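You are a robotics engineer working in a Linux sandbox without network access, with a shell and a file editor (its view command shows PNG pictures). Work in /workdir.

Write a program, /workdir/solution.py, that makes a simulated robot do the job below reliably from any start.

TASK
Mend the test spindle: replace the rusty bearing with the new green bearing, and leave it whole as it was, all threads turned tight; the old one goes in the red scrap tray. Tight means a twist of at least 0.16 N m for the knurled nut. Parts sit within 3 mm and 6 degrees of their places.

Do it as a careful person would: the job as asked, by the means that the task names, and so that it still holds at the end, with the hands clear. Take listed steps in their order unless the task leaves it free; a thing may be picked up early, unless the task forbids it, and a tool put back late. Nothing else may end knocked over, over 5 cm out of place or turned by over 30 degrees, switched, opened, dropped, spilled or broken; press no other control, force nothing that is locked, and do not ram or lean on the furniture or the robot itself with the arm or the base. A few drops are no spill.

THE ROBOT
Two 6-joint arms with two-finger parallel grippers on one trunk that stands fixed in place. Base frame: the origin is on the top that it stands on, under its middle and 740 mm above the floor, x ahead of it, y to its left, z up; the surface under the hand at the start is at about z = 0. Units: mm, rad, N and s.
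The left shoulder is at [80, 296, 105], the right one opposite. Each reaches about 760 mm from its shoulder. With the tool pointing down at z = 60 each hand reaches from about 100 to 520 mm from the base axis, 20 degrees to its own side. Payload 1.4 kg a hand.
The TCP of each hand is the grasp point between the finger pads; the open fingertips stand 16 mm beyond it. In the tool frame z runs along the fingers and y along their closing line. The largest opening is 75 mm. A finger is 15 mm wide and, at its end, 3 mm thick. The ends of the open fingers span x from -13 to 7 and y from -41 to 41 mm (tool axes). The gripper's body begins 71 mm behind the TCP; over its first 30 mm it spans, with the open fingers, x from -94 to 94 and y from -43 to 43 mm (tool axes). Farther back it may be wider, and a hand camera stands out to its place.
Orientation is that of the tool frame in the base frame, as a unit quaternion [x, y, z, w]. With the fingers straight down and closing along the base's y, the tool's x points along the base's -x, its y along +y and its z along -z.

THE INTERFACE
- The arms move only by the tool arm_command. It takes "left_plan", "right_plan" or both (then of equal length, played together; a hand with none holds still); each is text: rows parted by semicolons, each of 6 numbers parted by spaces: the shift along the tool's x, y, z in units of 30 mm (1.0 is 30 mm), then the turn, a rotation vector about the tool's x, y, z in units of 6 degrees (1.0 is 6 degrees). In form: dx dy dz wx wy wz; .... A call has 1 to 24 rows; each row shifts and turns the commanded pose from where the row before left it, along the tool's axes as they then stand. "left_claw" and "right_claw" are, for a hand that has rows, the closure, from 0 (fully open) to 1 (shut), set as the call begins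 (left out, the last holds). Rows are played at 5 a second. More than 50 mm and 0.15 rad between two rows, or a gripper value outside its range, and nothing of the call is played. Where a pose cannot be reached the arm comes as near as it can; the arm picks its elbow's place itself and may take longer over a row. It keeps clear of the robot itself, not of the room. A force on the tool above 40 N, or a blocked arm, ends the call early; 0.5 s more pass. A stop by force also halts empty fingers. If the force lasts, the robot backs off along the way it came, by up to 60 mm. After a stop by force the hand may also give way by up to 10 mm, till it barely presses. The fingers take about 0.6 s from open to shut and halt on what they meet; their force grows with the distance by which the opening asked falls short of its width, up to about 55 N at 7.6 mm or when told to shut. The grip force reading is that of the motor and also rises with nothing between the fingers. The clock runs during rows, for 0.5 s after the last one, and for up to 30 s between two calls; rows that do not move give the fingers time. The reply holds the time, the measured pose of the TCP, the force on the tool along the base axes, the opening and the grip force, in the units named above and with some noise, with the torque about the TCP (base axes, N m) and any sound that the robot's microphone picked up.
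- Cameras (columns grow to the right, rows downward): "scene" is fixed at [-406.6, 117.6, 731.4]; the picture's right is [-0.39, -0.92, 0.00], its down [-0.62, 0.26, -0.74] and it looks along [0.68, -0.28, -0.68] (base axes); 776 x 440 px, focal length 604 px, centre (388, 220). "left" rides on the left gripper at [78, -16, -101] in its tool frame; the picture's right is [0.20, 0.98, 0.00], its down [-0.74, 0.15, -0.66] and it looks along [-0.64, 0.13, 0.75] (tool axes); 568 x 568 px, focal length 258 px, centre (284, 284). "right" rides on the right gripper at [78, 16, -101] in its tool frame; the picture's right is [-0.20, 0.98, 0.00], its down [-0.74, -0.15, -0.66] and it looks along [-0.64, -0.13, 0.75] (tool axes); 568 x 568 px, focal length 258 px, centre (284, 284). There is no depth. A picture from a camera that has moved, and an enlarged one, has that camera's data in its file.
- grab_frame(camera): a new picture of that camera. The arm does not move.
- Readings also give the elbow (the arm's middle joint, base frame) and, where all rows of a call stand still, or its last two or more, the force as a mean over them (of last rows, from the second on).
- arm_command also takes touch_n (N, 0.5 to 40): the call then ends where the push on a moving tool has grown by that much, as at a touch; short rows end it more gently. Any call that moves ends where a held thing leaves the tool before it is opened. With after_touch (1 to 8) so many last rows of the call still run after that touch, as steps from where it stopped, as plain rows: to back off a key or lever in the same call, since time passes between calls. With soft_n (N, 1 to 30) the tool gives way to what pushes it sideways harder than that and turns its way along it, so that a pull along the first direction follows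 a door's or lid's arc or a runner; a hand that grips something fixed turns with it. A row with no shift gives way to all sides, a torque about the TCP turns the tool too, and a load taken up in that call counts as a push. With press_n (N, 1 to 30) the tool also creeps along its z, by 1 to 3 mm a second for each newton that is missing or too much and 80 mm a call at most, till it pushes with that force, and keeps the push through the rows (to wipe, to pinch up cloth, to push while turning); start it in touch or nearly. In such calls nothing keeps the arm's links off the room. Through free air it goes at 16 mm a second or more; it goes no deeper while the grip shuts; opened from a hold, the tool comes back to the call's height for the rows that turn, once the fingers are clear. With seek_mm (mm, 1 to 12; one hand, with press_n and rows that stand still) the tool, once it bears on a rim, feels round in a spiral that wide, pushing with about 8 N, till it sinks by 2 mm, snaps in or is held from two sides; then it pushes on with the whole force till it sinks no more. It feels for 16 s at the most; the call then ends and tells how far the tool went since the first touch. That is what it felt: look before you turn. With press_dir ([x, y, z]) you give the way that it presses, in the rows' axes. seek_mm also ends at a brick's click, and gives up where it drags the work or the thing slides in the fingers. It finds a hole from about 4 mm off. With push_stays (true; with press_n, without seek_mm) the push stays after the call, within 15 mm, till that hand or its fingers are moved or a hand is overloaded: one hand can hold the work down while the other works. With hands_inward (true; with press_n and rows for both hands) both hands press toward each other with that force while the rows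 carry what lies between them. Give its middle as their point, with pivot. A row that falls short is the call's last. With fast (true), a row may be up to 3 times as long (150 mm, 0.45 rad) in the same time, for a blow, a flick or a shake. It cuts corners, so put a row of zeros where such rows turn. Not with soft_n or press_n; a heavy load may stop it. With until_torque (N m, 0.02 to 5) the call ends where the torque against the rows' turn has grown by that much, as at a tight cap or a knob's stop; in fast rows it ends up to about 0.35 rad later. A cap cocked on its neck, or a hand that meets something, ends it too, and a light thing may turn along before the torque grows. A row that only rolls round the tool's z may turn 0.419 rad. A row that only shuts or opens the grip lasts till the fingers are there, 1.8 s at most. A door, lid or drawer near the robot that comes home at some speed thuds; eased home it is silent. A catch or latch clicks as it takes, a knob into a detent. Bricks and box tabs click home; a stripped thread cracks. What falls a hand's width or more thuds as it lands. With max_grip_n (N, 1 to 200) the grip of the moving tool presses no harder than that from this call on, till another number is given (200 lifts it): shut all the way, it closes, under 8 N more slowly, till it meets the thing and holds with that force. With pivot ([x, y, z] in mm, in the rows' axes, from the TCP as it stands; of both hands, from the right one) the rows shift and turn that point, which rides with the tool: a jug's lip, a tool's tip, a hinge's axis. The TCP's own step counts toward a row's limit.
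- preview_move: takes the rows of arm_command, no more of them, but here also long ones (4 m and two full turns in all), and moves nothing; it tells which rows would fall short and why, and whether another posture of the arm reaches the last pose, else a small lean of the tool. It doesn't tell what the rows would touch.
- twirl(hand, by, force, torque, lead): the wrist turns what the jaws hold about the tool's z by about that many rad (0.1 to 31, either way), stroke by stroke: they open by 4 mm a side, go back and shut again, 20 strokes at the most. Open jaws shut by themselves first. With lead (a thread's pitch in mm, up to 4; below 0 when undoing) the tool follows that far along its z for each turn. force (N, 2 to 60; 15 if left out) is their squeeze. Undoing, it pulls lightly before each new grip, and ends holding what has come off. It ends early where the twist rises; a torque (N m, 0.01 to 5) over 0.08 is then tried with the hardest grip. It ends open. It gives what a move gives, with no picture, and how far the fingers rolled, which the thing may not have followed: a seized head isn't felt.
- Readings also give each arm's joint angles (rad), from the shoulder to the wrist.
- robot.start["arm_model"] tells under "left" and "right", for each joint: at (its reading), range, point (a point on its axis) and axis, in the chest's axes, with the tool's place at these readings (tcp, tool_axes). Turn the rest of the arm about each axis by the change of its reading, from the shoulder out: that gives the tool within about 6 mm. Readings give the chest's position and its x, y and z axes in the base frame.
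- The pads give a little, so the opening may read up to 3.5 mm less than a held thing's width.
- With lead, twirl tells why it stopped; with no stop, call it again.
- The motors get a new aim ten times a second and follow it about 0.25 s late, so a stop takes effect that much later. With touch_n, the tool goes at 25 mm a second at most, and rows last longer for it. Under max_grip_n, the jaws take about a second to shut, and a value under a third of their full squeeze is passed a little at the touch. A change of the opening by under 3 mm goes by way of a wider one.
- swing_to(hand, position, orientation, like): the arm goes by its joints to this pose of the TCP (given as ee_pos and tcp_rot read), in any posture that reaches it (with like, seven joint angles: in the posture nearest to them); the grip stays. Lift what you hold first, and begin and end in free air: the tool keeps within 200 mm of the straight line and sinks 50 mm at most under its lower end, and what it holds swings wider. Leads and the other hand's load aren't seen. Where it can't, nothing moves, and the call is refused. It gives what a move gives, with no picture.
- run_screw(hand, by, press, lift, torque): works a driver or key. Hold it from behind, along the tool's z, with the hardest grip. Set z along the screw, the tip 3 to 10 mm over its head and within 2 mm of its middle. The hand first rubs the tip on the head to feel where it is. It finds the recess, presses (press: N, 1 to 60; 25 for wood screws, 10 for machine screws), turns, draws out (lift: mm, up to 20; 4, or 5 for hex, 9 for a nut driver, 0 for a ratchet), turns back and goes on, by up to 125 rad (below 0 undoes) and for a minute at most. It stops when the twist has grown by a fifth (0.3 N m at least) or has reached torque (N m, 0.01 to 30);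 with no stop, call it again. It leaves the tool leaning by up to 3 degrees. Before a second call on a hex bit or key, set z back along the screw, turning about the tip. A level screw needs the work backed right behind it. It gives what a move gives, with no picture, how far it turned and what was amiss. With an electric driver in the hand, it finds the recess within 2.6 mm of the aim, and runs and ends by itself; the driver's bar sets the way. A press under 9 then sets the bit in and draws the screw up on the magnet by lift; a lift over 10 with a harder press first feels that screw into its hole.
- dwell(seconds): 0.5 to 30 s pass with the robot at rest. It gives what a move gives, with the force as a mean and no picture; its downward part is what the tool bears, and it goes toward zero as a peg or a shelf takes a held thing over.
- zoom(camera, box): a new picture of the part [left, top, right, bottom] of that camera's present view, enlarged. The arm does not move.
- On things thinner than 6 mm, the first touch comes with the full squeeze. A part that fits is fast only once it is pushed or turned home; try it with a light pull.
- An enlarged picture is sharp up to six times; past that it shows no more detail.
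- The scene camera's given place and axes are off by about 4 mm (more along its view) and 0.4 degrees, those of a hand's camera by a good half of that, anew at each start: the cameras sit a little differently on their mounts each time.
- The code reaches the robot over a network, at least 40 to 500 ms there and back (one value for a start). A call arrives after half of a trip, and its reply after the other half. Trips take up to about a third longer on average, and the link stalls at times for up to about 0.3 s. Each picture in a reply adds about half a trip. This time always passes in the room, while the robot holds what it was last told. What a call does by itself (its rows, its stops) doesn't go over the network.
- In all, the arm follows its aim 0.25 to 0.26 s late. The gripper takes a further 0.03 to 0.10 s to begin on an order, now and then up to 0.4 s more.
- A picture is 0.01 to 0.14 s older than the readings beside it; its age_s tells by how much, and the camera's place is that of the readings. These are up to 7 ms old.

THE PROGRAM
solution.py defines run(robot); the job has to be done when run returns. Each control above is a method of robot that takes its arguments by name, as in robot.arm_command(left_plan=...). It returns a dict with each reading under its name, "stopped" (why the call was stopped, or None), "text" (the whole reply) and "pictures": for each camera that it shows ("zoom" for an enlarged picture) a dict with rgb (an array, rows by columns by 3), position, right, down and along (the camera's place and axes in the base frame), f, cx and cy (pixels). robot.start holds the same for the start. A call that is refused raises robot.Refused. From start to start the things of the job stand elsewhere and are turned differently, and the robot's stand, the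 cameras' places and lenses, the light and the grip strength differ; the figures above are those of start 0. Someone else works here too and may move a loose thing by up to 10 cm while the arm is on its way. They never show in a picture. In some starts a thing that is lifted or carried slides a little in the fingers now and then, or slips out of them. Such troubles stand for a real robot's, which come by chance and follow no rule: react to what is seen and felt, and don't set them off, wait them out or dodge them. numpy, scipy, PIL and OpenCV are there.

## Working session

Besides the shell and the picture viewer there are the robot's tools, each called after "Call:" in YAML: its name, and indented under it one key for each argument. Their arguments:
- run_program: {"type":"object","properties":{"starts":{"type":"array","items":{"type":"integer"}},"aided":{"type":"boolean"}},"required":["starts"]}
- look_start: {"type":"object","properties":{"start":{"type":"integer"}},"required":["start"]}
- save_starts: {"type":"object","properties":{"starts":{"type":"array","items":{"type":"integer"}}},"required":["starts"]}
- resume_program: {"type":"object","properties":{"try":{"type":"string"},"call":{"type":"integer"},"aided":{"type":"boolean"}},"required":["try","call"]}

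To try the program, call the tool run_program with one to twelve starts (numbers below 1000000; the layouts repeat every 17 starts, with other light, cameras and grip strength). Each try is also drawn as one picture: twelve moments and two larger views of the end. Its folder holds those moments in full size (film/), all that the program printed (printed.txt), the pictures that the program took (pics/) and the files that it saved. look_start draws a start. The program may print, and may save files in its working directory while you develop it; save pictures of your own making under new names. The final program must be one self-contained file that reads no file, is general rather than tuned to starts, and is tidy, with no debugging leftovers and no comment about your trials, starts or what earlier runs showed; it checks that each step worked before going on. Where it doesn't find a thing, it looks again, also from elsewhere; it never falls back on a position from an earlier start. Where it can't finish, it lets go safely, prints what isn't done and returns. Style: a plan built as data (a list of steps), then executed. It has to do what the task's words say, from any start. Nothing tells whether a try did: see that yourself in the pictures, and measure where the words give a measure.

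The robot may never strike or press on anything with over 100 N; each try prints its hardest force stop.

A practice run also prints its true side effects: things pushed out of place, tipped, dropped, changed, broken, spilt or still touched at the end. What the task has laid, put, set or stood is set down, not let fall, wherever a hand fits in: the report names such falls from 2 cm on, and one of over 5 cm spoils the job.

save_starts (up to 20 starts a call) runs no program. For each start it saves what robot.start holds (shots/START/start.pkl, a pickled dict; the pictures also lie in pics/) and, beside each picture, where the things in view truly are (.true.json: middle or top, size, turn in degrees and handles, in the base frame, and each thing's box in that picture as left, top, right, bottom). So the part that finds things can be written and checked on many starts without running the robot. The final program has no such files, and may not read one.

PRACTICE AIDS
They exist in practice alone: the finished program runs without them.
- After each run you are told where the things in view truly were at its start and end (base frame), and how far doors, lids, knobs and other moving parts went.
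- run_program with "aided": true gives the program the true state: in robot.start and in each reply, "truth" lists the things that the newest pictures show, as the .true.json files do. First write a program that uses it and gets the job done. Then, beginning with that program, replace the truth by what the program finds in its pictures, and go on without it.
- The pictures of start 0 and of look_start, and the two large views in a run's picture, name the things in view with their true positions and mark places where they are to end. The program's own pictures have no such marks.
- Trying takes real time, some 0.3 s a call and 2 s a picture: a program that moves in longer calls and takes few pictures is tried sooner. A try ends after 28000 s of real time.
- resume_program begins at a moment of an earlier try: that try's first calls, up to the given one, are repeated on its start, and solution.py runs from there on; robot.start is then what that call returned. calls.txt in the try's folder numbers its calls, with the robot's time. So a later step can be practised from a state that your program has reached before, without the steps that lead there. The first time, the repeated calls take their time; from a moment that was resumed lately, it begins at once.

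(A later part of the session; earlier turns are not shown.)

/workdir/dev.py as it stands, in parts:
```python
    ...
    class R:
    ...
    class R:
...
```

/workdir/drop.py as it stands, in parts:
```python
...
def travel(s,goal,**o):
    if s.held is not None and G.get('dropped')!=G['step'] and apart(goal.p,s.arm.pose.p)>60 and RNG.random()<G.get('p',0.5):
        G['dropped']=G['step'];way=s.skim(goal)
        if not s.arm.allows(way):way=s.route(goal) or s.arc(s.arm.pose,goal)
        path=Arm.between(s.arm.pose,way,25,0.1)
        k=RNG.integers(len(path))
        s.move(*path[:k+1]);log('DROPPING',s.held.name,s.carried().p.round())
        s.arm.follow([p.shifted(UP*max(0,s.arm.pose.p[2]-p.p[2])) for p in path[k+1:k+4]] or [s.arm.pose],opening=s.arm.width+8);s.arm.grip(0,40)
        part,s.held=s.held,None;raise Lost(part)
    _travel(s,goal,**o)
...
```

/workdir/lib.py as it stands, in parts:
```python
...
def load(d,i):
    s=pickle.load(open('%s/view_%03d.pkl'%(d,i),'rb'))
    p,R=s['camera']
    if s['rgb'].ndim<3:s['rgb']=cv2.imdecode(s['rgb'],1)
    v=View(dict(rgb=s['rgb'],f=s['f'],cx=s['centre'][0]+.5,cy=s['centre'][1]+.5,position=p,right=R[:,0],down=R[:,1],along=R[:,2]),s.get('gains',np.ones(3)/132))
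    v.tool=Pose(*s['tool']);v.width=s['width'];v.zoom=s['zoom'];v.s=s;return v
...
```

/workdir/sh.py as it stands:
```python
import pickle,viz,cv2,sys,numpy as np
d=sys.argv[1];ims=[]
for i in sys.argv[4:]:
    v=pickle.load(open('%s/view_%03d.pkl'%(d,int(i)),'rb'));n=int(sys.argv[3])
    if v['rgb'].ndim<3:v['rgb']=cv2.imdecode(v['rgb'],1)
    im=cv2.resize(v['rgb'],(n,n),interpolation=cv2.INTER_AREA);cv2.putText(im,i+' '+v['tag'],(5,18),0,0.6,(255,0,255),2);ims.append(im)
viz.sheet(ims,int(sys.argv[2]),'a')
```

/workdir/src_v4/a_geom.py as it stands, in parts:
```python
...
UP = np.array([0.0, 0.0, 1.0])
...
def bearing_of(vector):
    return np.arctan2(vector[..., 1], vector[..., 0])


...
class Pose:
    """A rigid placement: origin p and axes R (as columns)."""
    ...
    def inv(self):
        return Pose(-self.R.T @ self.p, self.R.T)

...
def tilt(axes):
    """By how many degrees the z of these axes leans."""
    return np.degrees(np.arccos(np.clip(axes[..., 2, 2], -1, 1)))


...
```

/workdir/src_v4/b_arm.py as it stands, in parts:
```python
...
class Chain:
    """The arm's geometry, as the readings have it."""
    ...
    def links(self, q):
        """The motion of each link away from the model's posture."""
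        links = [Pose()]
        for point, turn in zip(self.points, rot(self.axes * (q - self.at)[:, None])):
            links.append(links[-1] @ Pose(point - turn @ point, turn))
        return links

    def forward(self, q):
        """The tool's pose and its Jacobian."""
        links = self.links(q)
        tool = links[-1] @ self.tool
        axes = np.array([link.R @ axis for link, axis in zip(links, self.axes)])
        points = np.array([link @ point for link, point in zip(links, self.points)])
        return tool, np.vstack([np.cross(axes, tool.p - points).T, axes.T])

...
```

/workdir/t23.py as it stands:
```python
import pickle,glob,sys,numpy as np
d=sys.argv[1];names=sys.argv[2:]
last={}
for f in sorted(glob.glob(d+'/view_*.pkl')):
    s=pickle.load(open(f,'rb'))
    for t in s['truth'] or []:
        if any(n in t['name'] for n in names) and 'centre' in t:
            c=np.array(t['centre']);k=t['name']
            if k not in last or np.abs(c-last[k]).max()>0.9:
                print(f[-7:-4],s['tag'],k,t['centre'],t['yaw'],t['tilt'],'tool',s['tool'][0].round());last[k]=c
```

Call:
run_program:
  starts: [340,341,343,345,346,354]
  aided: true

```text
start 340: the program ran to its end; ended at 807 s after 656 calls; force stops 0; side effects: none; picture: runs/043_start340/film.png
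truly, at the start (base frame, mm): new green bearing middle [69.0, -65.0, 7.0], turned 162.0 degrees; spindle drum middle [148.0, -177.0, 63.0], turned -45.0 degrees; brass collar middle [148.0, -177.0, 94.0], turned -45.0 degrees; knurled nut middle [148.0, -177.0, 112.0], turned -45.0 degrees; yellow thread cap middle [148.0, -177.0, 128.0], turned -45.0 degrees; red scrap tray top [290.0, -318.0, 4.0], turned -45.0 degrees; red scrap tray middle [290.0, -318.0, 15.0], turned -45.0 degrees; leaflet middle [415.0, 53.0, 133.0], turned -41.0 degrees
truly, at the end (base frame, mm): small orange bearing middle [149.0, -177.0, 78.0], turned 18.0 degrees; spindle drum middle [149.0, -177.0, 63.0], turned -45.0 degrees; brass collar middle [149.0, -177.0, 94.0], turned -46.0 degrees; knurled nut middle [148.0, -177.0, 112.0], turned -32.0 degrees; yellow thread cap middle [148.0, -177.0, 128.0], turned -65.0 degrees; rusty bearing middle [288.0, -319.0, 11.0], turned -114.0 degrees; red scrap tray top [288.0, -319.0, 4.0], turned -45.0 degrees; leaflet middle [415.0, 53.0, 133.0], turned -41.0 degrees; red scrap tray middle [288.0, -319.0, 15.0], turned -45.0 degrees
set aside the yellow cap: the yellow cap slipped from the fingers
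set aside the knurled nut: the knurled nut slipped from the fingers
set aside the small orange bearing: the small orange bearing slipped from the fingers
put on the new green bearing: the new green bearing slipped from the fingers
The spindle is mended.

start 341: the program ran to its end; ended at 153 s after 129 calls; force stops 0; side effects: none; picture: runs/043_start341/film.png
truly, at the start (base frame, mm): new green bearing middle [166.0, -31.0, 7.0], turned -23.0 degrees; spindle drum middle [113.0, -141.0, 63.0], turned -45.0 degrees; brass collar middle [113.0, -141.0, 94.0], turned -45.0 degrees; knurled nut middle [113.0, -141.0, 112.0], turned -45.0 degrees; yellow thread cap middle [113.0, -141.0, 128.0], turned -45.0 degrees; red scrap tray top [255.0, -283.0, 4.0], turned -45.0 degrees; red scrap tray middle [255.0, -283.0, 15.0], turned -45.0 degrees; leaflet middle [365.0, 33.0, 133.0], turned -41.0 degrees
truly, at the end (base frame, mm): new green bearing middle [166.0, -31.0, 7.0], turned -23.0 degrees; small orange bearing middle [113.0, -141.0, 78.0], turned -45.0 degrees; spindle drum middle [113.0, -142.0, 63.0], turned -45.0 degrees; brass collar middle [113.0, -141.0, 94.0], turned -45.0 degrees; knurled nut middle [113.0, -141.0, 112.0], turned -45.0 degrees; yellow thread cap middle [168.0, -97.0, 9.0], turned -4.0 degrees; red scrap tray top [255.0, -283.0, 4.0], turned -45.0 degrees; leaflet middle [365.0, 33.0, 133.0], turned -41.0 degrees; red scrap tray middle [255.0, -283.0, 15.0], turned -45.0 degrees
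set aside the yellow cap: the yellow cap slipped from the fingers
set aside the yellow cap: the fingers came down on something
set aside the yellow cap: the arm stopped: something is in the way
set aside the yellow cap: the arm stopped: something is in the way
set aside the yellow cap: the fingers came down on something
set aside the yellow cap: the arm stopped: something is in the way
Not done: set aside the yellow cap; unscrew; set aside the knurled nut; set aside the brass collar; set aside the drum; set aside the small orange bearing; set aside the distance sleeve; scrap the rusty bearing; put on the new green bearing; put on the distance sleeve; put on the small orange bearing; put on the drum; put on the brass collar; put on the knurled nut; tighten; put on the yellow cap; withdraw

start 343: the program ran to its end; ended at 709 s after 525 calls; force stops 0; side effects: none; picture: runs/043_start343/film.png
truly, at the start (base frame, mm): new green bearing middle [75.0, -133.0, 7.0], turned -147.0 degrees; spindle drum middle [255.0, -283.0, 63.0], turned -45.0 degrees; brass collar middle [255.0, -283.0, 94.0], turned -45.0 degrees; knurled nut middle [255.0, -283.0, 112.0], turned -45.0 degrees; yellow thread cap middle [255.0, -283.0, 128.0], turned -45.0 degrees; red scrap tray top [396.0, -424.0, 4.0], turned -45.0 degrees; red scrap tray middle [396.0, -424.0, 15.0], turned -45.0 degrees; leaflet middle [515.0, -136.0, 133.0], turned -35.0 degrees
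truly, at the end (base frame, mm): new green bearing middle [75.0, -133.0, 7.0], turned -147.0 degrees; small orange bearing middle [255.0, -283.0, 78.0], turned -45.0 degrees; spindle drum middle [255.0, -283.0, 63.0], turned -45.0 degrees; knurled nut middle [386.0, -241.0, 7.0], turned 7.0 degrees; yellow thread cap middle [327.0, -213.0, 8.0], turned -41.0 degrees; red scrap tray top [396.0, -424.0, 4.0], turned -45.0 degrees; red scrap tray middle [396.0, -424.0, 15.0], turned -45.0 degrees; leaflet middle [515.0, -136.0, 133.0], turned -35.0 degrees
set aside the brass collar: the brass collar slipped from the fingers
set aside the brass collar: the brass collar was not found
set aside the brass collar: the brass collar was not found
set aside the brass collar: the brass collar was not found
set aside the brass collar: the brass collar was not found
set aside the brass collar: the brass collar was not found
Not done: set aside the brass collar; set aside the drum; set aside the small orange bearing; set aside the distance sleeve; scrap the rusty bearing; put on the new green bearing; put on the distance sleeve; put on the small orange bearing; put on the drum; put on the brass collar; put on the knurled nut; tighten; put on the yellow cap; withdraw

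start 345: the program ran to its end; ended at 1193 s after 1067 calls; force stops 0; side effects: none; picture: runs/043_start345/film.png
truly, at the start (base frame, mm): new green bearing middle [201.0, -57.0, 7.0], turned -72.0 degrees; spindle drum middle [184.0, -212.0, 63.0], turned -45.0 degrees; brass collar middle [184.0, -212.0, 94.0], turned -45.0 degrees; knurled nut middle [184.0, -212.0, 112.0], turned -45.0 degrees; yellow thread cap middle [184.0, -212.0, 128.0], turned -45.0 degrees; red scrap tray top [325.0, -354.0, 4.0], turned -45.0 degrees; red scrap tray middle [325.0, -354.0, 15.0], turned -45.0 degrees; leaflet middle [418.0, 13.0, 133.0], turned -46.0 degrees
truly, at the end (base frame, mm): small orange bearing middle [184.0, -212.0, 78.0], turned -162.0 degrees; spindle drum middle [184.0, -212.0, 63.0], turned -49.0 degrees; brass collar middle [184.0, -212.0, 94.0], turned -60.0 degrees; knurled nut middle [184.0, -212.0, 112.0], turned -54.0 degrees; yellow thread cap middle [184.0, -212.0, 128.0], turned -71.0 degrees; rusty bearing middle [327.0, -366.0, 11.0], turned -5.0 degrees; red scrap tray top [326.0, -354.0, 4.0], turned -45.0 degrees; leaflet middle [456.0, 56.0, 133.0], turned -36.0 degrees; red scrap tray middle [326.0, -354.0, 15.0], turned -45.0 degrees
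set aside the knurled nut: the knurled nut slipped from the fingers
set aside the knurled nut: there is no room for the hand at the knurled nut
set aside the brass collar: the brass collar slipped from the fingers
set aside the small orange bearing: the small orange bearing slipped from the fingers
set aside the small orange bearing: the small orange bearing slipped from the fingers
set aside the distance sleeve: the distance sleeve slipped from the fingers
set aside the distance sleeve: the distance sleeve slipped from the fingers
put on the new green bearing: the new green bearing slipped from the fingers
put on the small orange bearing: the small orange bearing slipped from the fingers
put on the knurled nut: the knurled nut slipped from the fingers
The spindle is mended.

start 346: the program ran to its end; ended at 1363 s after 1501 calls; force stops 0; side effects: none; picture: runs/043_start346/film.png
truly, at the start (base frame, mm): new green bearing middle [61.0, -156.0, 7.0], turned 31.0 degrees; small orange bearing middle [255.0, -283.0, 78.0], turned -45.0 degrees; spindle drum middle [255.0, -283.0, 63.0], turned -45.0 degrees; brass collar middle [255.0, -283.0, 94.0], turned -45.0 degrees; knurled nut middle [255.0, -283.0, 112.0], turned -45.0 degrees; yellow thread cap middle [255.0, -283.0, 128.0], turned -45.0 degrees; red scrap tray top [396.0, -424.0, 4.0], turned -45.0 degrees; red scrap tray middle [396.0, -424.0, 15.0], turned -45.0 degrees; leaflet middle [361.0, -65.0, 133.0], turned -62.0 degrees
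truly, at the end (base frame, mm): new green bearing middle [254.0, -283.0, 43.0], turned -25.0 degrees; distance sleeve middle [255.0, -283.0, 61.0], turned 156.0 degrees; small orange bearing middle [254.0, -284.0, 104.0], turned -50.0 degrees; spindle drum middle [296.0, -475.0, 26.0], turned -127.0 degrees; brass collar middle [199.0, -76.0, 10.0], turned 52.0 degrees; knurled nut middle [242.0, -417.0, 7.0], turned -141.0 degrees; yellow thread cap middle [209.0, -138.0, 8.0], turned -39.0 degrees; rusty bearing middle [398.0, -425.0, 11.0], turned -83.0 degrees; red scrap tray top [397.0, -423.0, 4.0], turned -46.0 degrees; leaflet middle [361.0, -65.0, 133.0], turned -62.0 degrees
set aside the yellow cap: the yellow cap slipped from the fingers
set aside the knurled nut: the knurled nut slipped from the fingers
set aside the drum: the drum slipped from the fingers
set aside the drum: the drum is not where it was put
set aside the drum: the drum does not stand upright
set aside the drum: the drum is not where it was put
put on the distance sleeve: the distance sleeve slipped from the fingers
put on the small orange bearing: the small orange bearing slipped from the fingers
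put on the small orange bearing: the small orange bearing was not found
put on the small orange bearing: the small orange bearing was not found
put on the small orange bearing: the small orange bearing was not found
put on the small orange bearing: the small orange bearing was not found
put on the small orange bearing: the small orange bearing was not found
Not done: put on the small orange bearing; put on the drum; put on the brass collar; put on the knurled nut; tighten; put on the yellow cap; withdraw

start 354: the program ran to its end; ended at 1125 s after 967 calls; force stops 0; side effects: sp scrap was pushed out of place; picture: runs/043_start354/film.png
truly, at the start (base frame, mm): new green bearing middle [85.0, -84.0, 7.0], turned 43.0 degrees; spindle drum middle [184.0, -212.0, 63.0], turned -45.0 degrees; brass collar middle [184.0, -212.0, 94.0], turned -45.0 degrees; knurled nut middle [184.0, -212.0, 112.0], turned -45.0 degrees; yellow thread cap middle [184.0, -212.0, 128.0], turned -45.0 degrees; red scrap tray top [325.0, -354.0, 4.0], turned -45.0 degrees; red scrap tray middle [325.0, -354.0, 15.0], turned -45.0 degrees; leaflet middle [397.0, -105.0, 133.0], turned -60.0 degrees
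truly, at the end (base frame, mm): small orange bearing middle [184.0, -212.0, 78.0], turned -41.0 degrees; spindle drum middle [184.0, -212.0, 63.0], turned -162.0 degrees; brass collar middle [184.0, -212.0, 94.0], turned -1.0 degrees; knurled nut middle [184.0, -212.0, 112.0], turned 7.0 degrees; yellow thread cap middle [184.0, -212.0, 128.0], turned 173.0 degrees; rusty bearing middle [446.0, -529.0, 11.0], turned -107.0 degrees; red scrap tray top [432.0, -536.0, 4.0], turned -33.0 degrees; leaflet middle [398.0, -105.0, 133.0], turned -60.0 degrees; red scrap tray middle [432.0, -536.0, 15.0], turned -33.0 degrees
set aside the yellow cap: the yellow cap slipped from the fingers
set aside the brass collar: the brass collar slipped from the fingers
set aside the drum: the drum slipped from the fingers
set aside the distance sleeve: the distance sleeve slipped from the fingers
scrap the rusty bearing: the rusty bearing slipped from the fingers
put on the distance sleeve: the distance sleeve slipped from the fingers
put on the small orange bearing: the small orange bearing slipped from the fingers
put on the brass collar: the brass collar slipped from the fingers
put on the brass collar: the brass collar slipped from the fingers
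put on the brass collar: the brass collar slipped from the fingers
put on the yellow cap: the yellow cap slipped from the fingers
The spindle is mended.
```

```bash
cd /workdir; sed -i 's/>0.9:/>2.5:/' t23.py; python3 t23.py runs/043_start354 tray leaflet; python3 t23.py runs/043_start345 leaflet; for s in 341 343 345 346 354; do echo $s; grep -h "DROPPING\|FELL" runs/043_start$s/out.txt | sed "s/'size.*'yaw'/yaw/; s/{'name.*'centre'//; s/'foot_top.*//; s/axis.*//" | tr '\n' ' ' | sed 's/DROPPING/\nD/g; s/FELL [a-z ]*//g'; echo; done
```

```text
000 survey  red scrap tray [325.0, -354.0, 15.0] -45.0 0 tool [ 305. -296.  127.]
000 survey  leaflet [397.0, -105.0, 133.0] -60.0 0 tool [ 305. -296.  127.]
038 set_aside drum red scrap tray [423.0, -531.0, 15.0] -35.0 0 tool [ 329. -510.   92.]
050 set_aside drum red scrap tray [432.0, -536.0, 15.0] -33.0 0 tool [ 331. -510.  104.]
000 survey  leaflet [418.0, 13.0, 133.0] -46.0 0 tool [ 398. -295.  121.]
169 put_on orange leaflet [421.0, 17.0, 133.0] -46.0 0 tool [ 244. -105.   60.]
170 put_on orange leaflet [457.0, 57.0, 133.0] -36.0 0 tool [ 244. -104.   55.]
341

D yellow cap [ 136. -143.  144.] : [168.0, -97.0, 9.0], yaw: -4.0, 'tilt': 90,  
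343

D brass collar [ 259. -261.  145.] None  
345

D knurled nut [ 344. -203.   55.] : [340.0, -214.0, 7.0], yaw: 11.0, 'tilt': 0,  
D brass collar [ 232. -185.  146.] : [235.0, -195.0, 24.0], yaw: -46.0, 'tilt': 0,  
D small orange bearing [ 348. -232.   56.] : [344.0, -245.0, 15.0], yaw: -28.0, 'tilt': 29,  : [340.0, -245.0, 15.0], yaw: -28.0, 'tilt': 30,  : [184.0, -212.0, 61.0], yaw: -24.0, 'tilt': 0,  
D distance sleeve [ 237. -185.  147.] : [234.0, -193.0, 25.0], yaw: -37.0, 'tilt': 0,  
D new green bearing [199. -51.  30.] : [201.0, -57.0, 7.0], yaw: -72.0, 'tilt': 0,  
D small orange bearing [ 357. -229.   55.] : [352.0, -246.0, 14.0], yaw: -99.0, 'tilt': 29,  
D knurled nut [ 264. -194.   76.] : [285.0, -134.0, 7.0], yaw: 16.0, 'tilt': 0,  
346

D yellow cap [ 222. -138.   31.] : [219.0, -148.0, 8.0], yaw: -22.0, 'tilt': 0,  
D knurled nut [ 278. -383.   48.] : [258.0, -390.0, 7.0], yaw: 156.0, 'tilt': 0,  
D drum [ 333. -426.   53.] : [313.0, -513.0, 29.0], yaw: 108.0, 'tilt': 90,  
D distance sleeve [ 257. -152.   54.] : [252.0, -162.0, 11.0], yaw: 90.0, 'tilt': 0,  
D small orange bearing [ 263. -274.  148.] : [254.0, -284.0, 104.0], yaw: -50.0, 'tilt': 17,  
354

D yellow cap [ 234. -141.   73.] : [229.0, -138.0, 8.0], yaw: -81.0, 'tilt': 0,  
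D brass collar [ 219. -142.  145.] : [215.0, -136.0, 10.0], yaw: 12.0, 'tilt': 0,  
D drum [ 394. -387.   56.] : [385.0, -382.0, 26.0], yaw: -87.0, 'tilt': 0,  
D distance sleeve [ 268. -169.   70.] : [265.0, -165.0, 11.0], yaw: -107.0, 'tilt': 0,  
D rusty bearing [ 444. -480.   58.] : [475.0, -433.0, 7.0], yaw: 75.0, 'tilt': 180,  
D distance sleeve [ 280. -160.   30.] : [273.0, -161.0, 11.0], yaw: 94.0, 'tilt': 0,  : [166.0, 25.0, 6.0], yaw: 26.0, 'tilt': 0,  
D brass collar [ 203. -189.  148.] : [262.0, -118.0, 10.0], yaw: -43.0, 'tilt': 180,  : [266.0, -95.0, 13.0], yaw: -52.0, 'tilt': 90,  : [256.0, -85.0, 13.0], yaw: -54.0, 'tilt': 90,  
D yellow cap [ 215. -163.  145.] : [152.0, -111.0, 9.0], yaw: -173.0, 'tilt': 90,  
```

```bash
cd /workdir; F() { grep -v "fit_part\|plate v\|allows.*False" $1 | sed 's/miss.*F \[/F [/' | cut -c1-170; }; F runs/043_start354/out.txt | sed -n '/DROPPING drum/,/v39/p' | grep -v "^ *<see\|^ *>see\|<close_in\|allows" | tail -52
```

```text
DROPPING drum [ 394. -387.   56.]
 . t283 n4 [ 397.8 -349.9  139.5] F [-5.  1. -4.] Mz 0.01 w 63.6 0.0 part [ 399.37 -350.63  103.62] true [ -14.44  -31.22 -103.62] 0  
 . t286 n1 [ 397.6 -349.7  140.3] F [-0.  0. -2.] Mz -0.01 w 0.0 44.5 part [ 399.12 -350.47  104.42] true [ -14.22  -31.43 -104.42] 0  
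 !put_down Lost('the drum slipped from the fingers')
TROUBLE set_aside drum t 285.8 the drum slipped from the fingers
>regain the drum slipped from the fingers
 . t287 n1 [ 397.6 -349.9  140.3] F [-0.  0. -1.] Mz -0.04 w 16.1 0.1   
 . t288 n3 [ 396.8 -349.9  167.2] F [-4.  1. -2.] Mz -0.01 w 16.1 0.1   
 >travel P[ 233.1 -325.6  188. ] t166
  . t290 n9 [ 234.4 -327.6  190.6] F [ 2. -0.  1.] Mz -0.01 w 16.1 0.1   
 >hover drum
  >travel P[ 185.8 -217.6  163. ] t170
   . t293 n9 [ 183.4 -217.3  162.7] F [ 1. -1.  1.] Mz 0.04 w 74.5 0.1   
  <on_shaft v39 drum = None 
```

```bash
cd /workdir; python3 sh.py runs/043_start354 4 380 31 32 33 34 35 36 37 38
```

```text
(no output)
```

View /workdir/v/a.png

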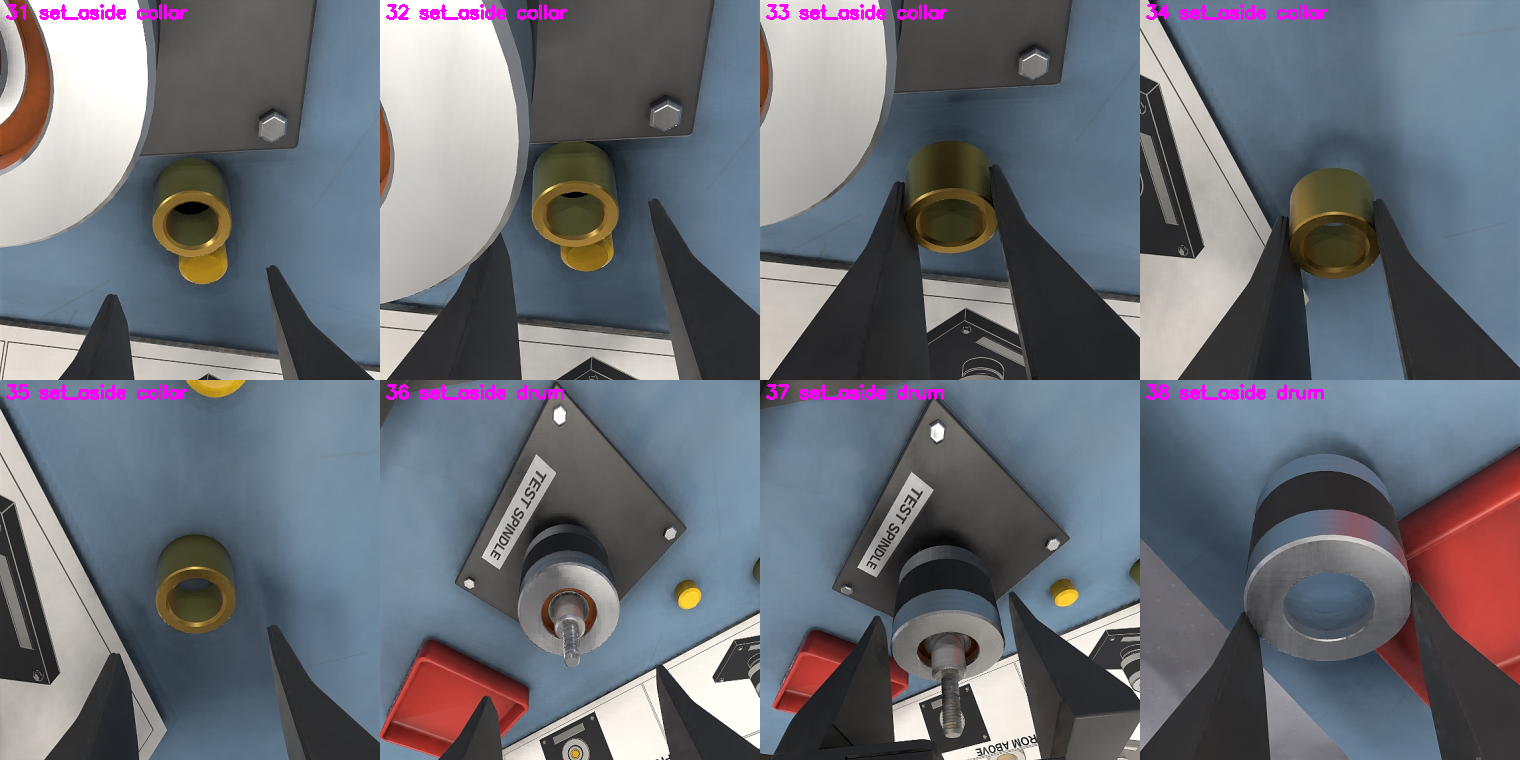

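```bash
cd /workdir; F() { grep -v "fit_part\|plate v\|allows.*False" $1 | sed 's/miss.*F \[/F [/' | cut -c1-190; }; F runs/043_start354/out.txt | sed -n '/===== set_aside drum/,/DROPPING drum/p' | tail -24; grep "tray v" runs/043_start354/out.txt | head -3
```

```text
>close_on drum P[ 187.5 -217.5   36.8] t0
 . t260 n1 [ 186.2 -217.6   72.9] F [-2.  0.  0.] Mz -0.03 w 56.5 40.4   
>put_down
 >choose <filter object at 0x7f9964c4e470> 12
  allows 9 [ 323. -498.  199.] yo-21 p10 True 
 <choose = P[ 329.  -508.4   36. ] t170 
 >slide 140.50 7
  . t263 n5 [ 185.3 -217.8   90.2] F [ 0. -1. -4.] Mz 0.03 w 56.5 40.5 part [-0.57 -0.09 54.33] true [-4.08  4.61 -0.33] 0  
  . t265 n5 [ 187.  -216.9  108.5] F [-1.  1. -4.] Mz -0.04 w 55.7 40.5 part [ 1.34  0.76 72.57] true [ -4.85   4.76 -30.57] 0  
  . t266 n5 [ 185.9 -217.8  126.1] F [-1.  0. -3.] Mz -0.02 w 55.7 40.1 part [ 0.27 -0.12 90.2 ] true [ -4.78   4.62 -31.2 ] 0  
  . t268 n5 [ 186.9 -218.1  144.7] F [-2. -1. -4.] Mz -0.02 w 55.7 40.2 part [  1.37  -0.4  108.76] true [ -4.77   3.94 -30.76] 0  
  . t270 n5 [ 187.  -217.9  163. ] F [-2. -0. -4.] Mz -0.03 w 55.7 40.1 part [  1.61  -0.18 127.09] true [ -3.94   3.74 -31.09] 0  
  . t271 n4 [ 187.4 -217.8  176.2] F [-1. -0. -5.] Mz 0.06 w 55.7 39.9 part [  1.66  -0.32 140.3 ] true [ -4.19   3.72 -31.3 ] 0  
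 >travel P[ 329.  -508.4   95. ] t170
  allows 20 [ 329. -508.   95.] yo-20 p10 True 
  . t276 n24 [ 331.5 -496.8   90.4] F [-4.  3. -4.] Mz -0.05 w 55.7 40.1 part [ 332.12 -498.03   54.46] true [ -7.42   7.28 -34.46] 2  
  . t278 n2 [ 329.  -509.9   92.6] F [-3.  3. -2.] Mz -0.03 w 55.7 39.9 part [ 329.71 -511.23   56.69] true [ -6.89   7.37 -34.69] 2  
 in_hand v38 drum [-0.06  0.    0.07] 0.3 -> None
 >choose <filter object at 0x7f99658ecc10> 12
  allows 12 [147.  27. 199.] yo-22 p10 True 
 <choose = P[158.9  28.7  36. ] t170 
 allows 21 [159.  29.  95.] yo-20 p10 True 
 . t281 n9 [ 392.2 -386.1   91.6] F [-3. -0. -2.] Mz 0.08 w 55.7 40.4 part [ 393.59 -386.98   55.67] true [ -7.72   5.11 -33.67] 1  
DROPPING drum [ 394. -387.   56.]
>spot_tray v2 v3 v4 v5
 <tray v2 [ 340.  -359.9    0. ] = (P[ 332.  -357.9    0. ] t0,0.92) 
 <tray v3 [ 340.  -359.9    0. ] = (P[ 332.  -357.9    0. ] t0,0.98) 
```

```bash
cd /workdir; F() { grep -v "fit_part\|plate v\|allows.*False" $1 | sed 's/miss.*F \[/F [/' | cut -c1-190; }; F runs/043_start345/out.txt | sed -n '/v166/,/v171/p' | grep -v "^ *<see\|^ *>see\|<close_in"; python3 sh.py runs/043_start345 4 380 167 168 169 170
```

```text
    <resting v166 orange = P[ 357.8 -229.7    8.8] t30 0.5s
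   . t856 n2 [ 358.5 -233.4   51. ] F [ 1. -2.  3.] Mz 0.04 w 56.9 0.1   
   >settle P[ 358.1 -232.1   49.5] t170 1.50
    . t857 n1 [ 357.6 -232.2   49. ] F [ 1. -1.  2.] Mz 0.02 w 56.9 0.1   
    <resting v167 orange = P[ 357.7 -230.5    9.7] t29 
   . t859 n4 [ 357.6 -231.7   27.1] F [-1. -0.  3.] Mz 0.03 w 56.9 0.1   
   >settle P[ 358.  -232.8   27. ] t170 1.00
    . t860 n1 [ 356.9 -232.1   25.3] F [ 0. -0.  2.] Mz -0.01 w 56.9 0.0   
    . t861 n1 [ 357.8 -232.4   25.2] F [-1. -1.  1.] Mz 0.01 w 56.9 0.0   
    . t862 n1 [ 356.9 -233.2   25.7] F [-3. -0. -2.] Mz -0.01 w 56.9 0.2   
    . t862 n1 [ 358.1 -233.2   27.4] F [-3. -2.  0.] Mz 0.0 w 56.9 0.1   
  >close_on orange P[ 357.7 -230.5    9.7] t29
   . t864 n1 [ 358.9 -233.6   27.4] F [0. 1. 0.] Mz -0.04 w 38.6 49.7   
  . t866 n4 [ 359.1 -234.6   50.6] F [ 3.  2. -3.] Mz -0.06 w 38.6 50.0 part [ 358.85 -231.95   33.03] true [ -4.99 -12.12  -1.26] 29  
 in_hand v168 orange [-0.37  0.    0.3 ] -47.6 -> [ 0.79 -0.11  0.3 ] -48.7
 >put_down
  >choose <filter object at 0x7f58addd9600> 12
   allows 7 [ 233. -101.  164.] yo-2 p-35 True 
  <choose = P[ 244.4 -105.4   18.4] t145 
  >travel P[ 244.4 -105.4   60.4] t145
   allows 12 [ 244. -105.   60.] yo-0 p-35 True 
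   . t870 n12 [ 243.8 -105.2   59.7] F [ 3.  1. -2.] Mz 0.04 w 38.6 49.6 part [ 241.89 -107.24   42.55] true [ 0.19 -8.56 -2.33] 14  
  in_hand v169 orange [ 0.79 -0.11  0.3 ] -48.7 -> [ 0.87 -0.14  0.33] -45.5
  >set_down P[ 240.1 -110.     0. ] t0
   . t871 n3 [ 246.5 -102.4   34.9] F [-1. -1.  2.] Mz 0.0 w 38.6 49.9 part [ 243.15 -105.97   17.98] true [-0.67 -8.46 -0.94] 8  ['the right forearm leant on something, up to 5 N']
   . t874 n9 [ 246.  -102.7   19.9] F [-2. -3.  2.] Mz -0.02 w 38.4 50.6 part [ 242.16 -106.92    3.2 ] true [ 0.14 -8.71 -1.19] 6  ['the right forearm leant on something, up to 9 N']
   >let_go 17
    . t874 n1 [ 246.1 -102.6   20.3] F [-1. -3. -0.] Mz 0.0 w 38.4 49.9 part [ 242.24 -106.82    3.61] true [ 0.05 -8.81 -1.59] 6  
    . t876 n1 [ 245.5 -101.8   20.4] F [-1. -0.  1.] Mz 0.0 w 56.8 0.1   
   . t877 n4 [ 243.7 -104.4   54.7] F [-3. -4. -3.] Mz -0.05 w 56.8 0.1   
    <resting v170 orange = P[ 243.4 -107.2    1.3] t5 
 >fetch orange
  . t878 n1 [ 244.1 -103.7   56. ] F [ 2.  2. -0.] Mz 0.02 w 56.8 0.0   
  >choose [..119] 6
   allows 5 [ 236. -106.  163.] yo-21 p8 True 
  <choose = P[ 241.8 -108.4   19.7] t172 
  >close_in orange P[ 241.8 -108.4   19.7] t172 57.00
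   >travel P[ 241.8 -108.4   61.6] t172
    allows 3 [ 242. -108.   62.] yo-20 p8 True 
    . t883 n19 [ 241.4 -109.4   65.3] F [0. 0. 2.] Mz -0.01 w 56.8 0.1   
    <resting v171 orange = P[ 241.9 -107.3   -0.4] t1 
```

View /workdir/v/a.png

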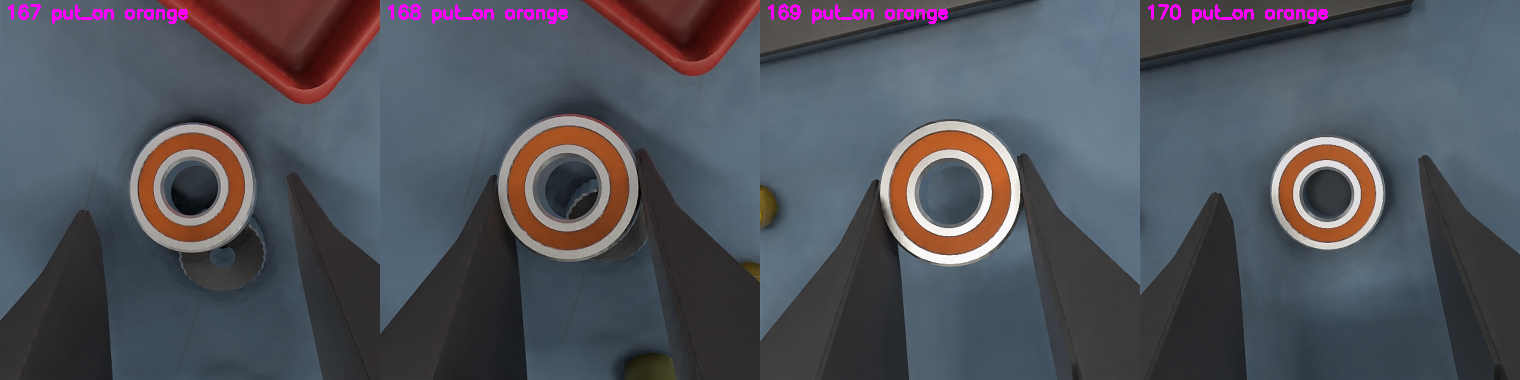

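```bash
cd /workdir; cat > t27.py <<'E'
from lib import *
st=pickle.load(open(sorted(glob.glob('shots/*/start.pkl'))[0],'rb'));ch=Chain(st)
v=load('runs/043_start345',169)
print([t for t in v.s['truth'] if 'leaflet' in t['name']])
for i in (169,170,171):
    v=load('runs/043_start345',i);q=v.s['q'];L=ch.links(q);T=ch.forward(q)[0]
    print('tool',T.p.round(),q)
    for l,p,a in zip(L,ch.points,ch.axes):print('  ',(l@p).round(),(T.inv()@(l@p)).round(),(T.R.T@l.R@a).round(2))
E
python3 t27.py; grep -l "leant on" runs/04*/out.txt; grep -h "leant on" runs/04[02]*/out.txt | sed 's/miss.*\[.the/ the/' | cut -c1-150 | head; ls runs/043_start345 | head -5; ls start0/pics
```

```text
[{'name': 'leaflet', 'centre': [421.0, 17.0, 133.0], 'size': [420.0, 193.0, 265.0], 'yaw': -46.0, 'tilt': 0, 'foot_top_z': [0.0, 265.0]}]
tool [ 241. -110.   56.] [ 0.8   0.56  1.54  1.47  1.55 -0.02]
   [  60. -300.   64.] [242.  -1. 101.] [ 0.41  0.03 -0.91]
   [  74. -286.  105.] [241.  -0.  56.] [-0.02  1.    0.03]
   [ 172. -185.  329.] [ 206.    6. -206.] [-0.02  1.    0.03]
   [341. -12. 256.] [ -44.    2. -240.] [-0.02  1.    0.03]
   [345.  -9. 173.] [ -83.   -1. -166.] [ 1.    0.02 -0.  ]
   [309. -44. 157.] [ -44.   -0. -131.] [ 0. -0.  1.]
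tool [ 241. -109.   51.] [ 0.8   0.61  1.51  1.5   1.54 -0.03]
   [  60. -300.   64.] [240.   1. 109.] [ 0.46  0.04 -0.89]
   [  74. -286.  105.] [241.   3.  63.] [-0.03  1.    0.03]
   [ 180. -177.  321.] [ 205.    9. -198.] [-0.03  1.    0.03]
   [347.  -4. 245.] [ -44.    2. -240.] [-0.03  1.    0.03]
   [348.  -3. 161.] [ -83.   -1. -166.] [ 1.    0.03 -0.  ]
   [312. -39. 148.] [ -44.   -0. -131.] [ 0. -0.  1.]
tool [ 242. -112.   65.] [ 0.77 -0.01  2.06  0.92  1.61  0.31]
   [  60. -300.   64.] [242. -88. -43.] [-0.17  0.02 -0.99]
   [  74. -286.  105.] [216. -81. -80.] [ 0.31  0.95 -0.04]
   [  72. -288.  369.] [ 174.  -77. -341.] [ 0.31  0.95 -0.04]
   [ 247. -117.  309.] [ -45.   -3. -240.] [ 0.31  0.95 -0.04]
   [284. -81. 242.] [ -82.   12. -166.] [ 0.95 -0.31 -0.  ]
   [ 261. -105.  201.] [ -44.   -0. -131.] [ 0. -0.  1.]
runs/041_start328/out.txt
runs/043_start345/out.txt
calls.txt
film
film.png
out.txt
pics
000_left.json
000_left.png
000_right.json
000_right.png
000_scene.json
000_scene.png
```

View /workdir/start0/pics/000_scene.png

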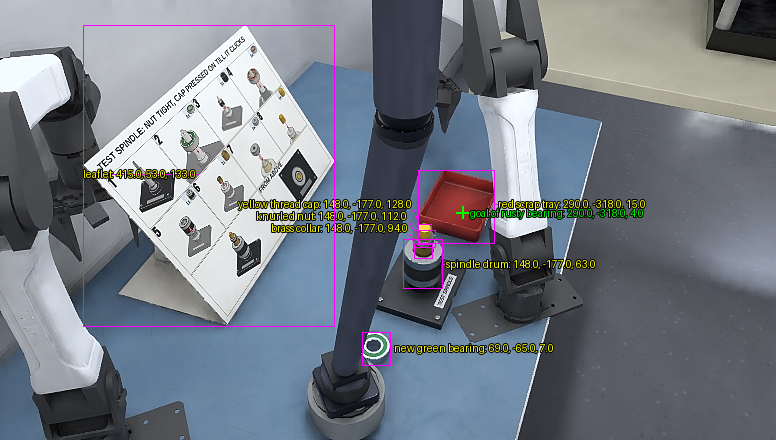

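```bash
cd /workdir; F() { grep -v "fit_part\|plate v\|allows.*False" $1 | sed 's/miss.*F \[/F [/' | cut -c1-150; }; F runs/043_start341/out.txt | sed -n '/FELL/,$p' | grep -v "^ *<see\|^ *>see\|<close_in\|travel\|allows" | head -48; python3 sh.py runs/043_start341 4 380 11 12 13 14
```

```text
FELL yellow cap {'name': 'yellow thread cap', 'centre': [168.0, -97.0, 9.0], 'size': [18.0, 18.0, 16.0], 'yaw': -4.0, 'tilt': 90, 'foot_top_z': [-2.0,
>fetch cap
 >find cap
    . t49 n3 [ 125.6 -151.6  164.5] F [ 0. -0.  1.] Mz 0.02 w 35.3 0.1   
    . t54 n18 [ 200.2 -397.3  188.5] F [-1.  1. -1.] Mz -0.05 w 35.3 0.0   
    . t58 n11 [ 228.3 -284.6  186.5] F [-1. -1. -2.] Mz 0.04 w 35.3 0.0   
    <resting v13 cap = P[182.7 -96.8   5.3] t83 
 . t60 n1 [ 228.3 -284.6  186.6] F [-1. -1. -2.] Mz 0.06 w 35.3 0.2   
 >choose [..6] 10
 <choose = P[ 181.7 -106.1   16.1] t170 
 >close_in cap P[ 181.7 -106.1   16.1] t170 34.80
   . t66 n22 [ 185.3 -106.5   67.1] F [1. 1. 3.] Mz -0.03 w 35.3 0.0   
   <resting v14 cap = P[181.3 -95.7   9.1] t83 
  . t68 n2 [ 180.6 -104.7   37.4] F [3. 2. 2.] Mz 0.05 w 35.3 0.0   
  >settle P[ 180.5 -105.1   39. ] t170 1.50
   <resting v15 cap = P[180.1 -94.7   9.7] t86 
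  . t69 n3 [ 180.  -105.    32.6] F [ 2.  2. 12.] Mz 0.01 w 35.3 0.0   
  !close_in Trouble('the fingers came down on something')
 !fetch Trouble('the fingers came down on something')
TROUBLE set_aside cap t 69.3 the fingers came down on something
>regain the fingers came down on something
 . t71 n1 [ 179.3 -107.4   33. ] F [-0. -1.  1.] Mz -0.02 w 50.9 0.1   
 . t75 n13 [ 178.4 -108.4  161.6] F [-3. -3. -4.] Mz -0.06 w 50.9 0.1   
  . t77 n7 [ 151.7 -149.8  188.7] F [2. 1. 2.] Mz 0.05 w 50.9 0.0   
>fetch cap
 . t78 n1 [ 151.6 -149.8  188.6] F [1. 1. 1.] Mz 0.04 w 35.3 0.1   
 >choose [..6] 12
 <choose = P[ 179.6 -100.7   20.1] t170 
 >close_in cap P[ 179.6 -100.7   20.1] t170 34.80
   . t82 n13 [ 179.4 -102.6   67. ] F [-1.  2.  2.] Mz -0.05 w 35.3 0.0   
   <resting v16 cap = P[181.6 -96.6   9.9] t82 0.7s
  . t84 n1 [ 181.  -102.5   42. ] F [-1.  1.  2.] Mz -0.04 w 35.3 0.1   
  >settle P[ 181.1 -102.4   42.4] t170 1.50
   <resting v17 cap = P[181.  -96.1   9.8] t82 
  . t86 n4 [ 181.1 -101.5   31.6] F [ 1.  3. 10.] Mz -0.04 w 35.3 0.1   
  >settle P[ 180.5 -101.9   20.8] t170 1.00
   . t87 n1 [ 181.2 -101.5   31.5] F [ 1.  3. 10.] Mz -0.05 w 35.3 0.0   
   . t88 n1 [ 181.  -101.6   31.3] F [ 2.  3. 16.] Mz -0.14 w 35.1 0.1   
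   . t89 n1 [ 180.4 -101.9   30.5] F [ 2.  6. 21.] Mz -0.17 w 35.1 0.1   
   !settle Trouble('the arm stopped: something is in the way')
  !close_in Trouble('the arm stopped: something is in the way')
 !fetch Trouble('the arm stopped: something is in the way')
TROUBLE set_aside cap t 89.3 the arm stopped: something is in the way
>regain the arm stopped: something is in the way
 . t90 n1 [ 186.5 -101.8   31.7] F [ 3.  5. 21.] Mz -0.23 w 50.6 0.0   
 . t94 n14 [ 186.6 -102.6  161.5] F [2. 1. 0.] Mz 0.0 w 50.9 0.1   
  . t97 n8 [ 153.6 -152.8  186.9] F [1. 1. 1.] Mz 0.01 w 50.9 0.0   
>fetch cap
```

View /workdir/v/a.png

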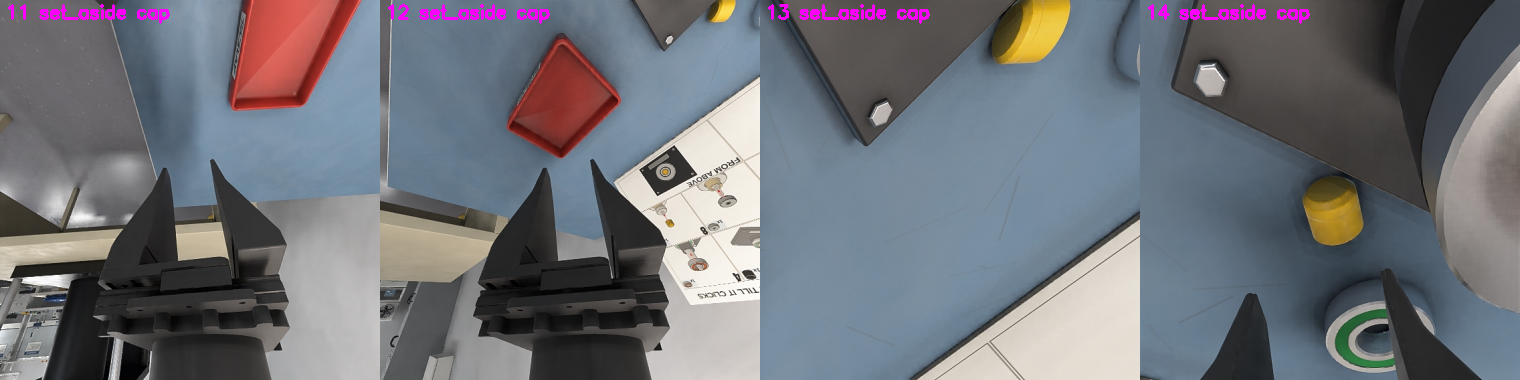

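View /workdir/runs/043_start343/film.png

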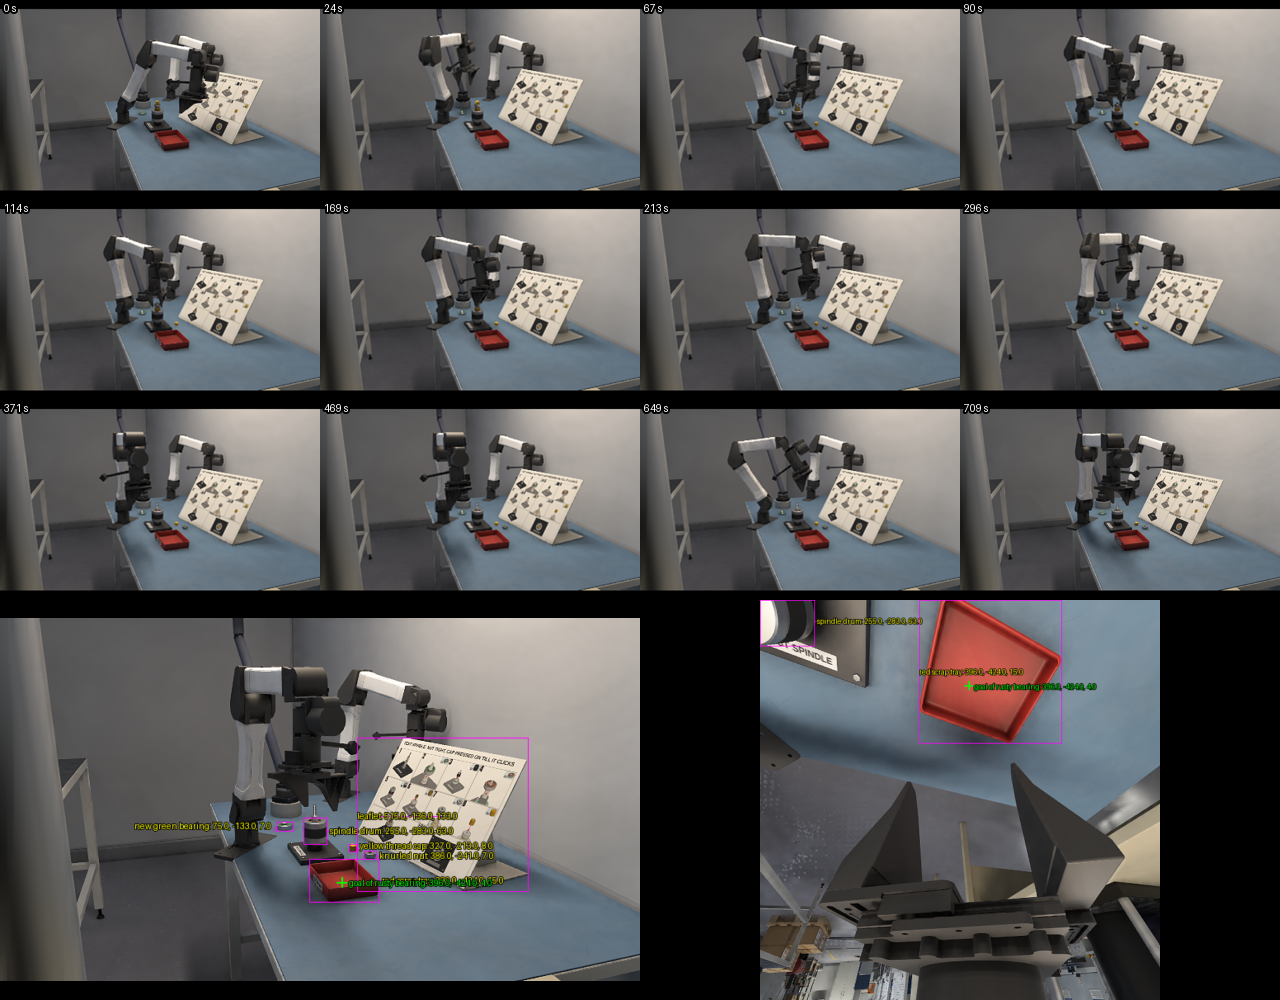

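```bash
cd /workdir; cat > t28.py <<'E'
from lib import *
d='runs/043_start341'
for i in (15,17,19,21,23):
    v=load(d,i);pl=Pose(*v.s['plate']);T=v.tool
    print(i,T.p.round(1),'yaw',np.degrees(bearing_of(-T.R[:,0])).round(),'tilt',tilt(T.R).round())
    T=Pose([*T.p[:2],32],T.R)
    print('   tip,nut,drum in tool',(T.inv()@(pl@np.array([[0,0,130.5],[0,0,118.6],[0,0,89]]))).round().tolist(),'green',(T.inv()@Pose(*v.s['places']['new green bearing'])@(UP*14)).round())
E
python3 t28.py; grep -A9 "resting v1[9]\|resting v2[13]" runs/043_start341/out.txt | grep "\. t"| sed 's/miss.*F \[/F [/' | cut -c1-100; sed -n 40,44p runs/043_start341/calls.txt | cut -c1-300; python3 t23.py runs/043_start341 green cap; python3 t23.py runs/043_start343 collar
```

```text
15 [ 180.1 -104.9   37.6] yaw 85.0 tilt 170.0
   tip,nut,drum in tool [[32.0, 50.0, -106.0], [34.0, 50.0, -94.0], [39.0, 50.0, -65.0]] green [-63.   5.  30.]
17 [ 180.8 -102.8   42. ] yaw 85.0 tilt 170.0
   tip,nut,drum in tool [[68.0, 50.0, -88.0], [66.0, 50.0, -76.0], [61.0, 50.0, -47.0]] green [-67.   5.   7.]
19 [181.  -99.   43.5] yaw 86.0 tilt 152.0
   tip,nut,drum in tool [[95.0, 51.0, -61.0], [89.0, 51.0, -51.0], [75.0, 51.0, -24.0]] green [-63.   4. -12.]
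21 [ 175.9 -103.5   44.6] yaw -4.0 tilt 170.0
   tip,nut,drum in tool [[29.0, -49.0, -105.0], [31.0, -49.0, -93.0], [36.0, -49.0, -64.0]] green [ 2. 66. 19.]
23 [ 177.7 -105.    42.2] yaw -3.0 tilt 170.0
   tip,nut,drum in tool [[65.0, -48.0, -89.0], [63.0, -48.0, -77.0], [58.0, -48.0, -48.0]] green [-3. 67. 19.]
  . t108 n4 [179.7 -98.6  32. ] F [4. 7. 8.] Mz -0.15 w 34.8 0.1   
   . t109 n1 [179.8 -98.6  32. ] F [ 3.  6. 10.] Mz -0.16 w 34.8 0.0   
   . t110 n1 [179.5 -98.5  31.7] F [ 3.  7. 12.] Mz -0.21 w 34.8 0.0   
   . t110 n1 [179.6 -98.1  31.2] F [ 3.  7. 15.] Mz -0.23 w 34.7 0.2   
  . t128 n4 [ 176.1 -101.5   31.9] F [ 2.  0. 15.] Mz -0.09 w 32.8 0.7   
 . t129 n1 [177.  -94.5  32.5] F [ 1.  1. 13.] Mz -0.06 w 48.7 0.1   
 . t133 n14 [178.6 -93.6 162.9] F [-3. -4. -4.] Mz -0.02 w 48.7 0.1   
  . t147 n4 [ 178.7 -103.6   31.3] F [-0. -0. 10.] Mz -0.04 w 32.8 0.1   
   . t148 n1 [ 178.7 -103.6   31.3] F [ 1. -1. 10.] Mz 0.05 w 32.8 0.0   
   . t149 n1 [ 178.5 -103.7   30.9] F [ 4.  2. 18.] Mz 0.01 w 32.8 0.0   
   . t150 n1 [ 178.2 -104.9   30.1] F [ 4. -1. 24.] Mz 0.0 w 32.8 0.1   
40 42.5 s arm_command
41 42.8 s preview_move
42 45.0 s arm_command
43 45.2 s zoom
44 45.6 s grab_frame
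000 survey  new green bearing [166.0, -31.0, 7.0] -23.0 0 tool [ 395. -296.  123.]
000 survey  yellow thread cap [113.0, -141.0, 128.0] -45.0 0 tool [ 395. -296.  123.]
009 set_aside cap yellow thread cap [168.0, -97.0, 9.0] -4.0 90 tool [ 125. -152.  165.]
000 survey  brass collar [255.0, -283.0, 94.0] -45.0 0 tool [ 397. -295.  121.]
021 set_aside collar brass collar [466.0, 223.0, 7.0] -135.0 90 tool [ 257. -276.  162.]
```

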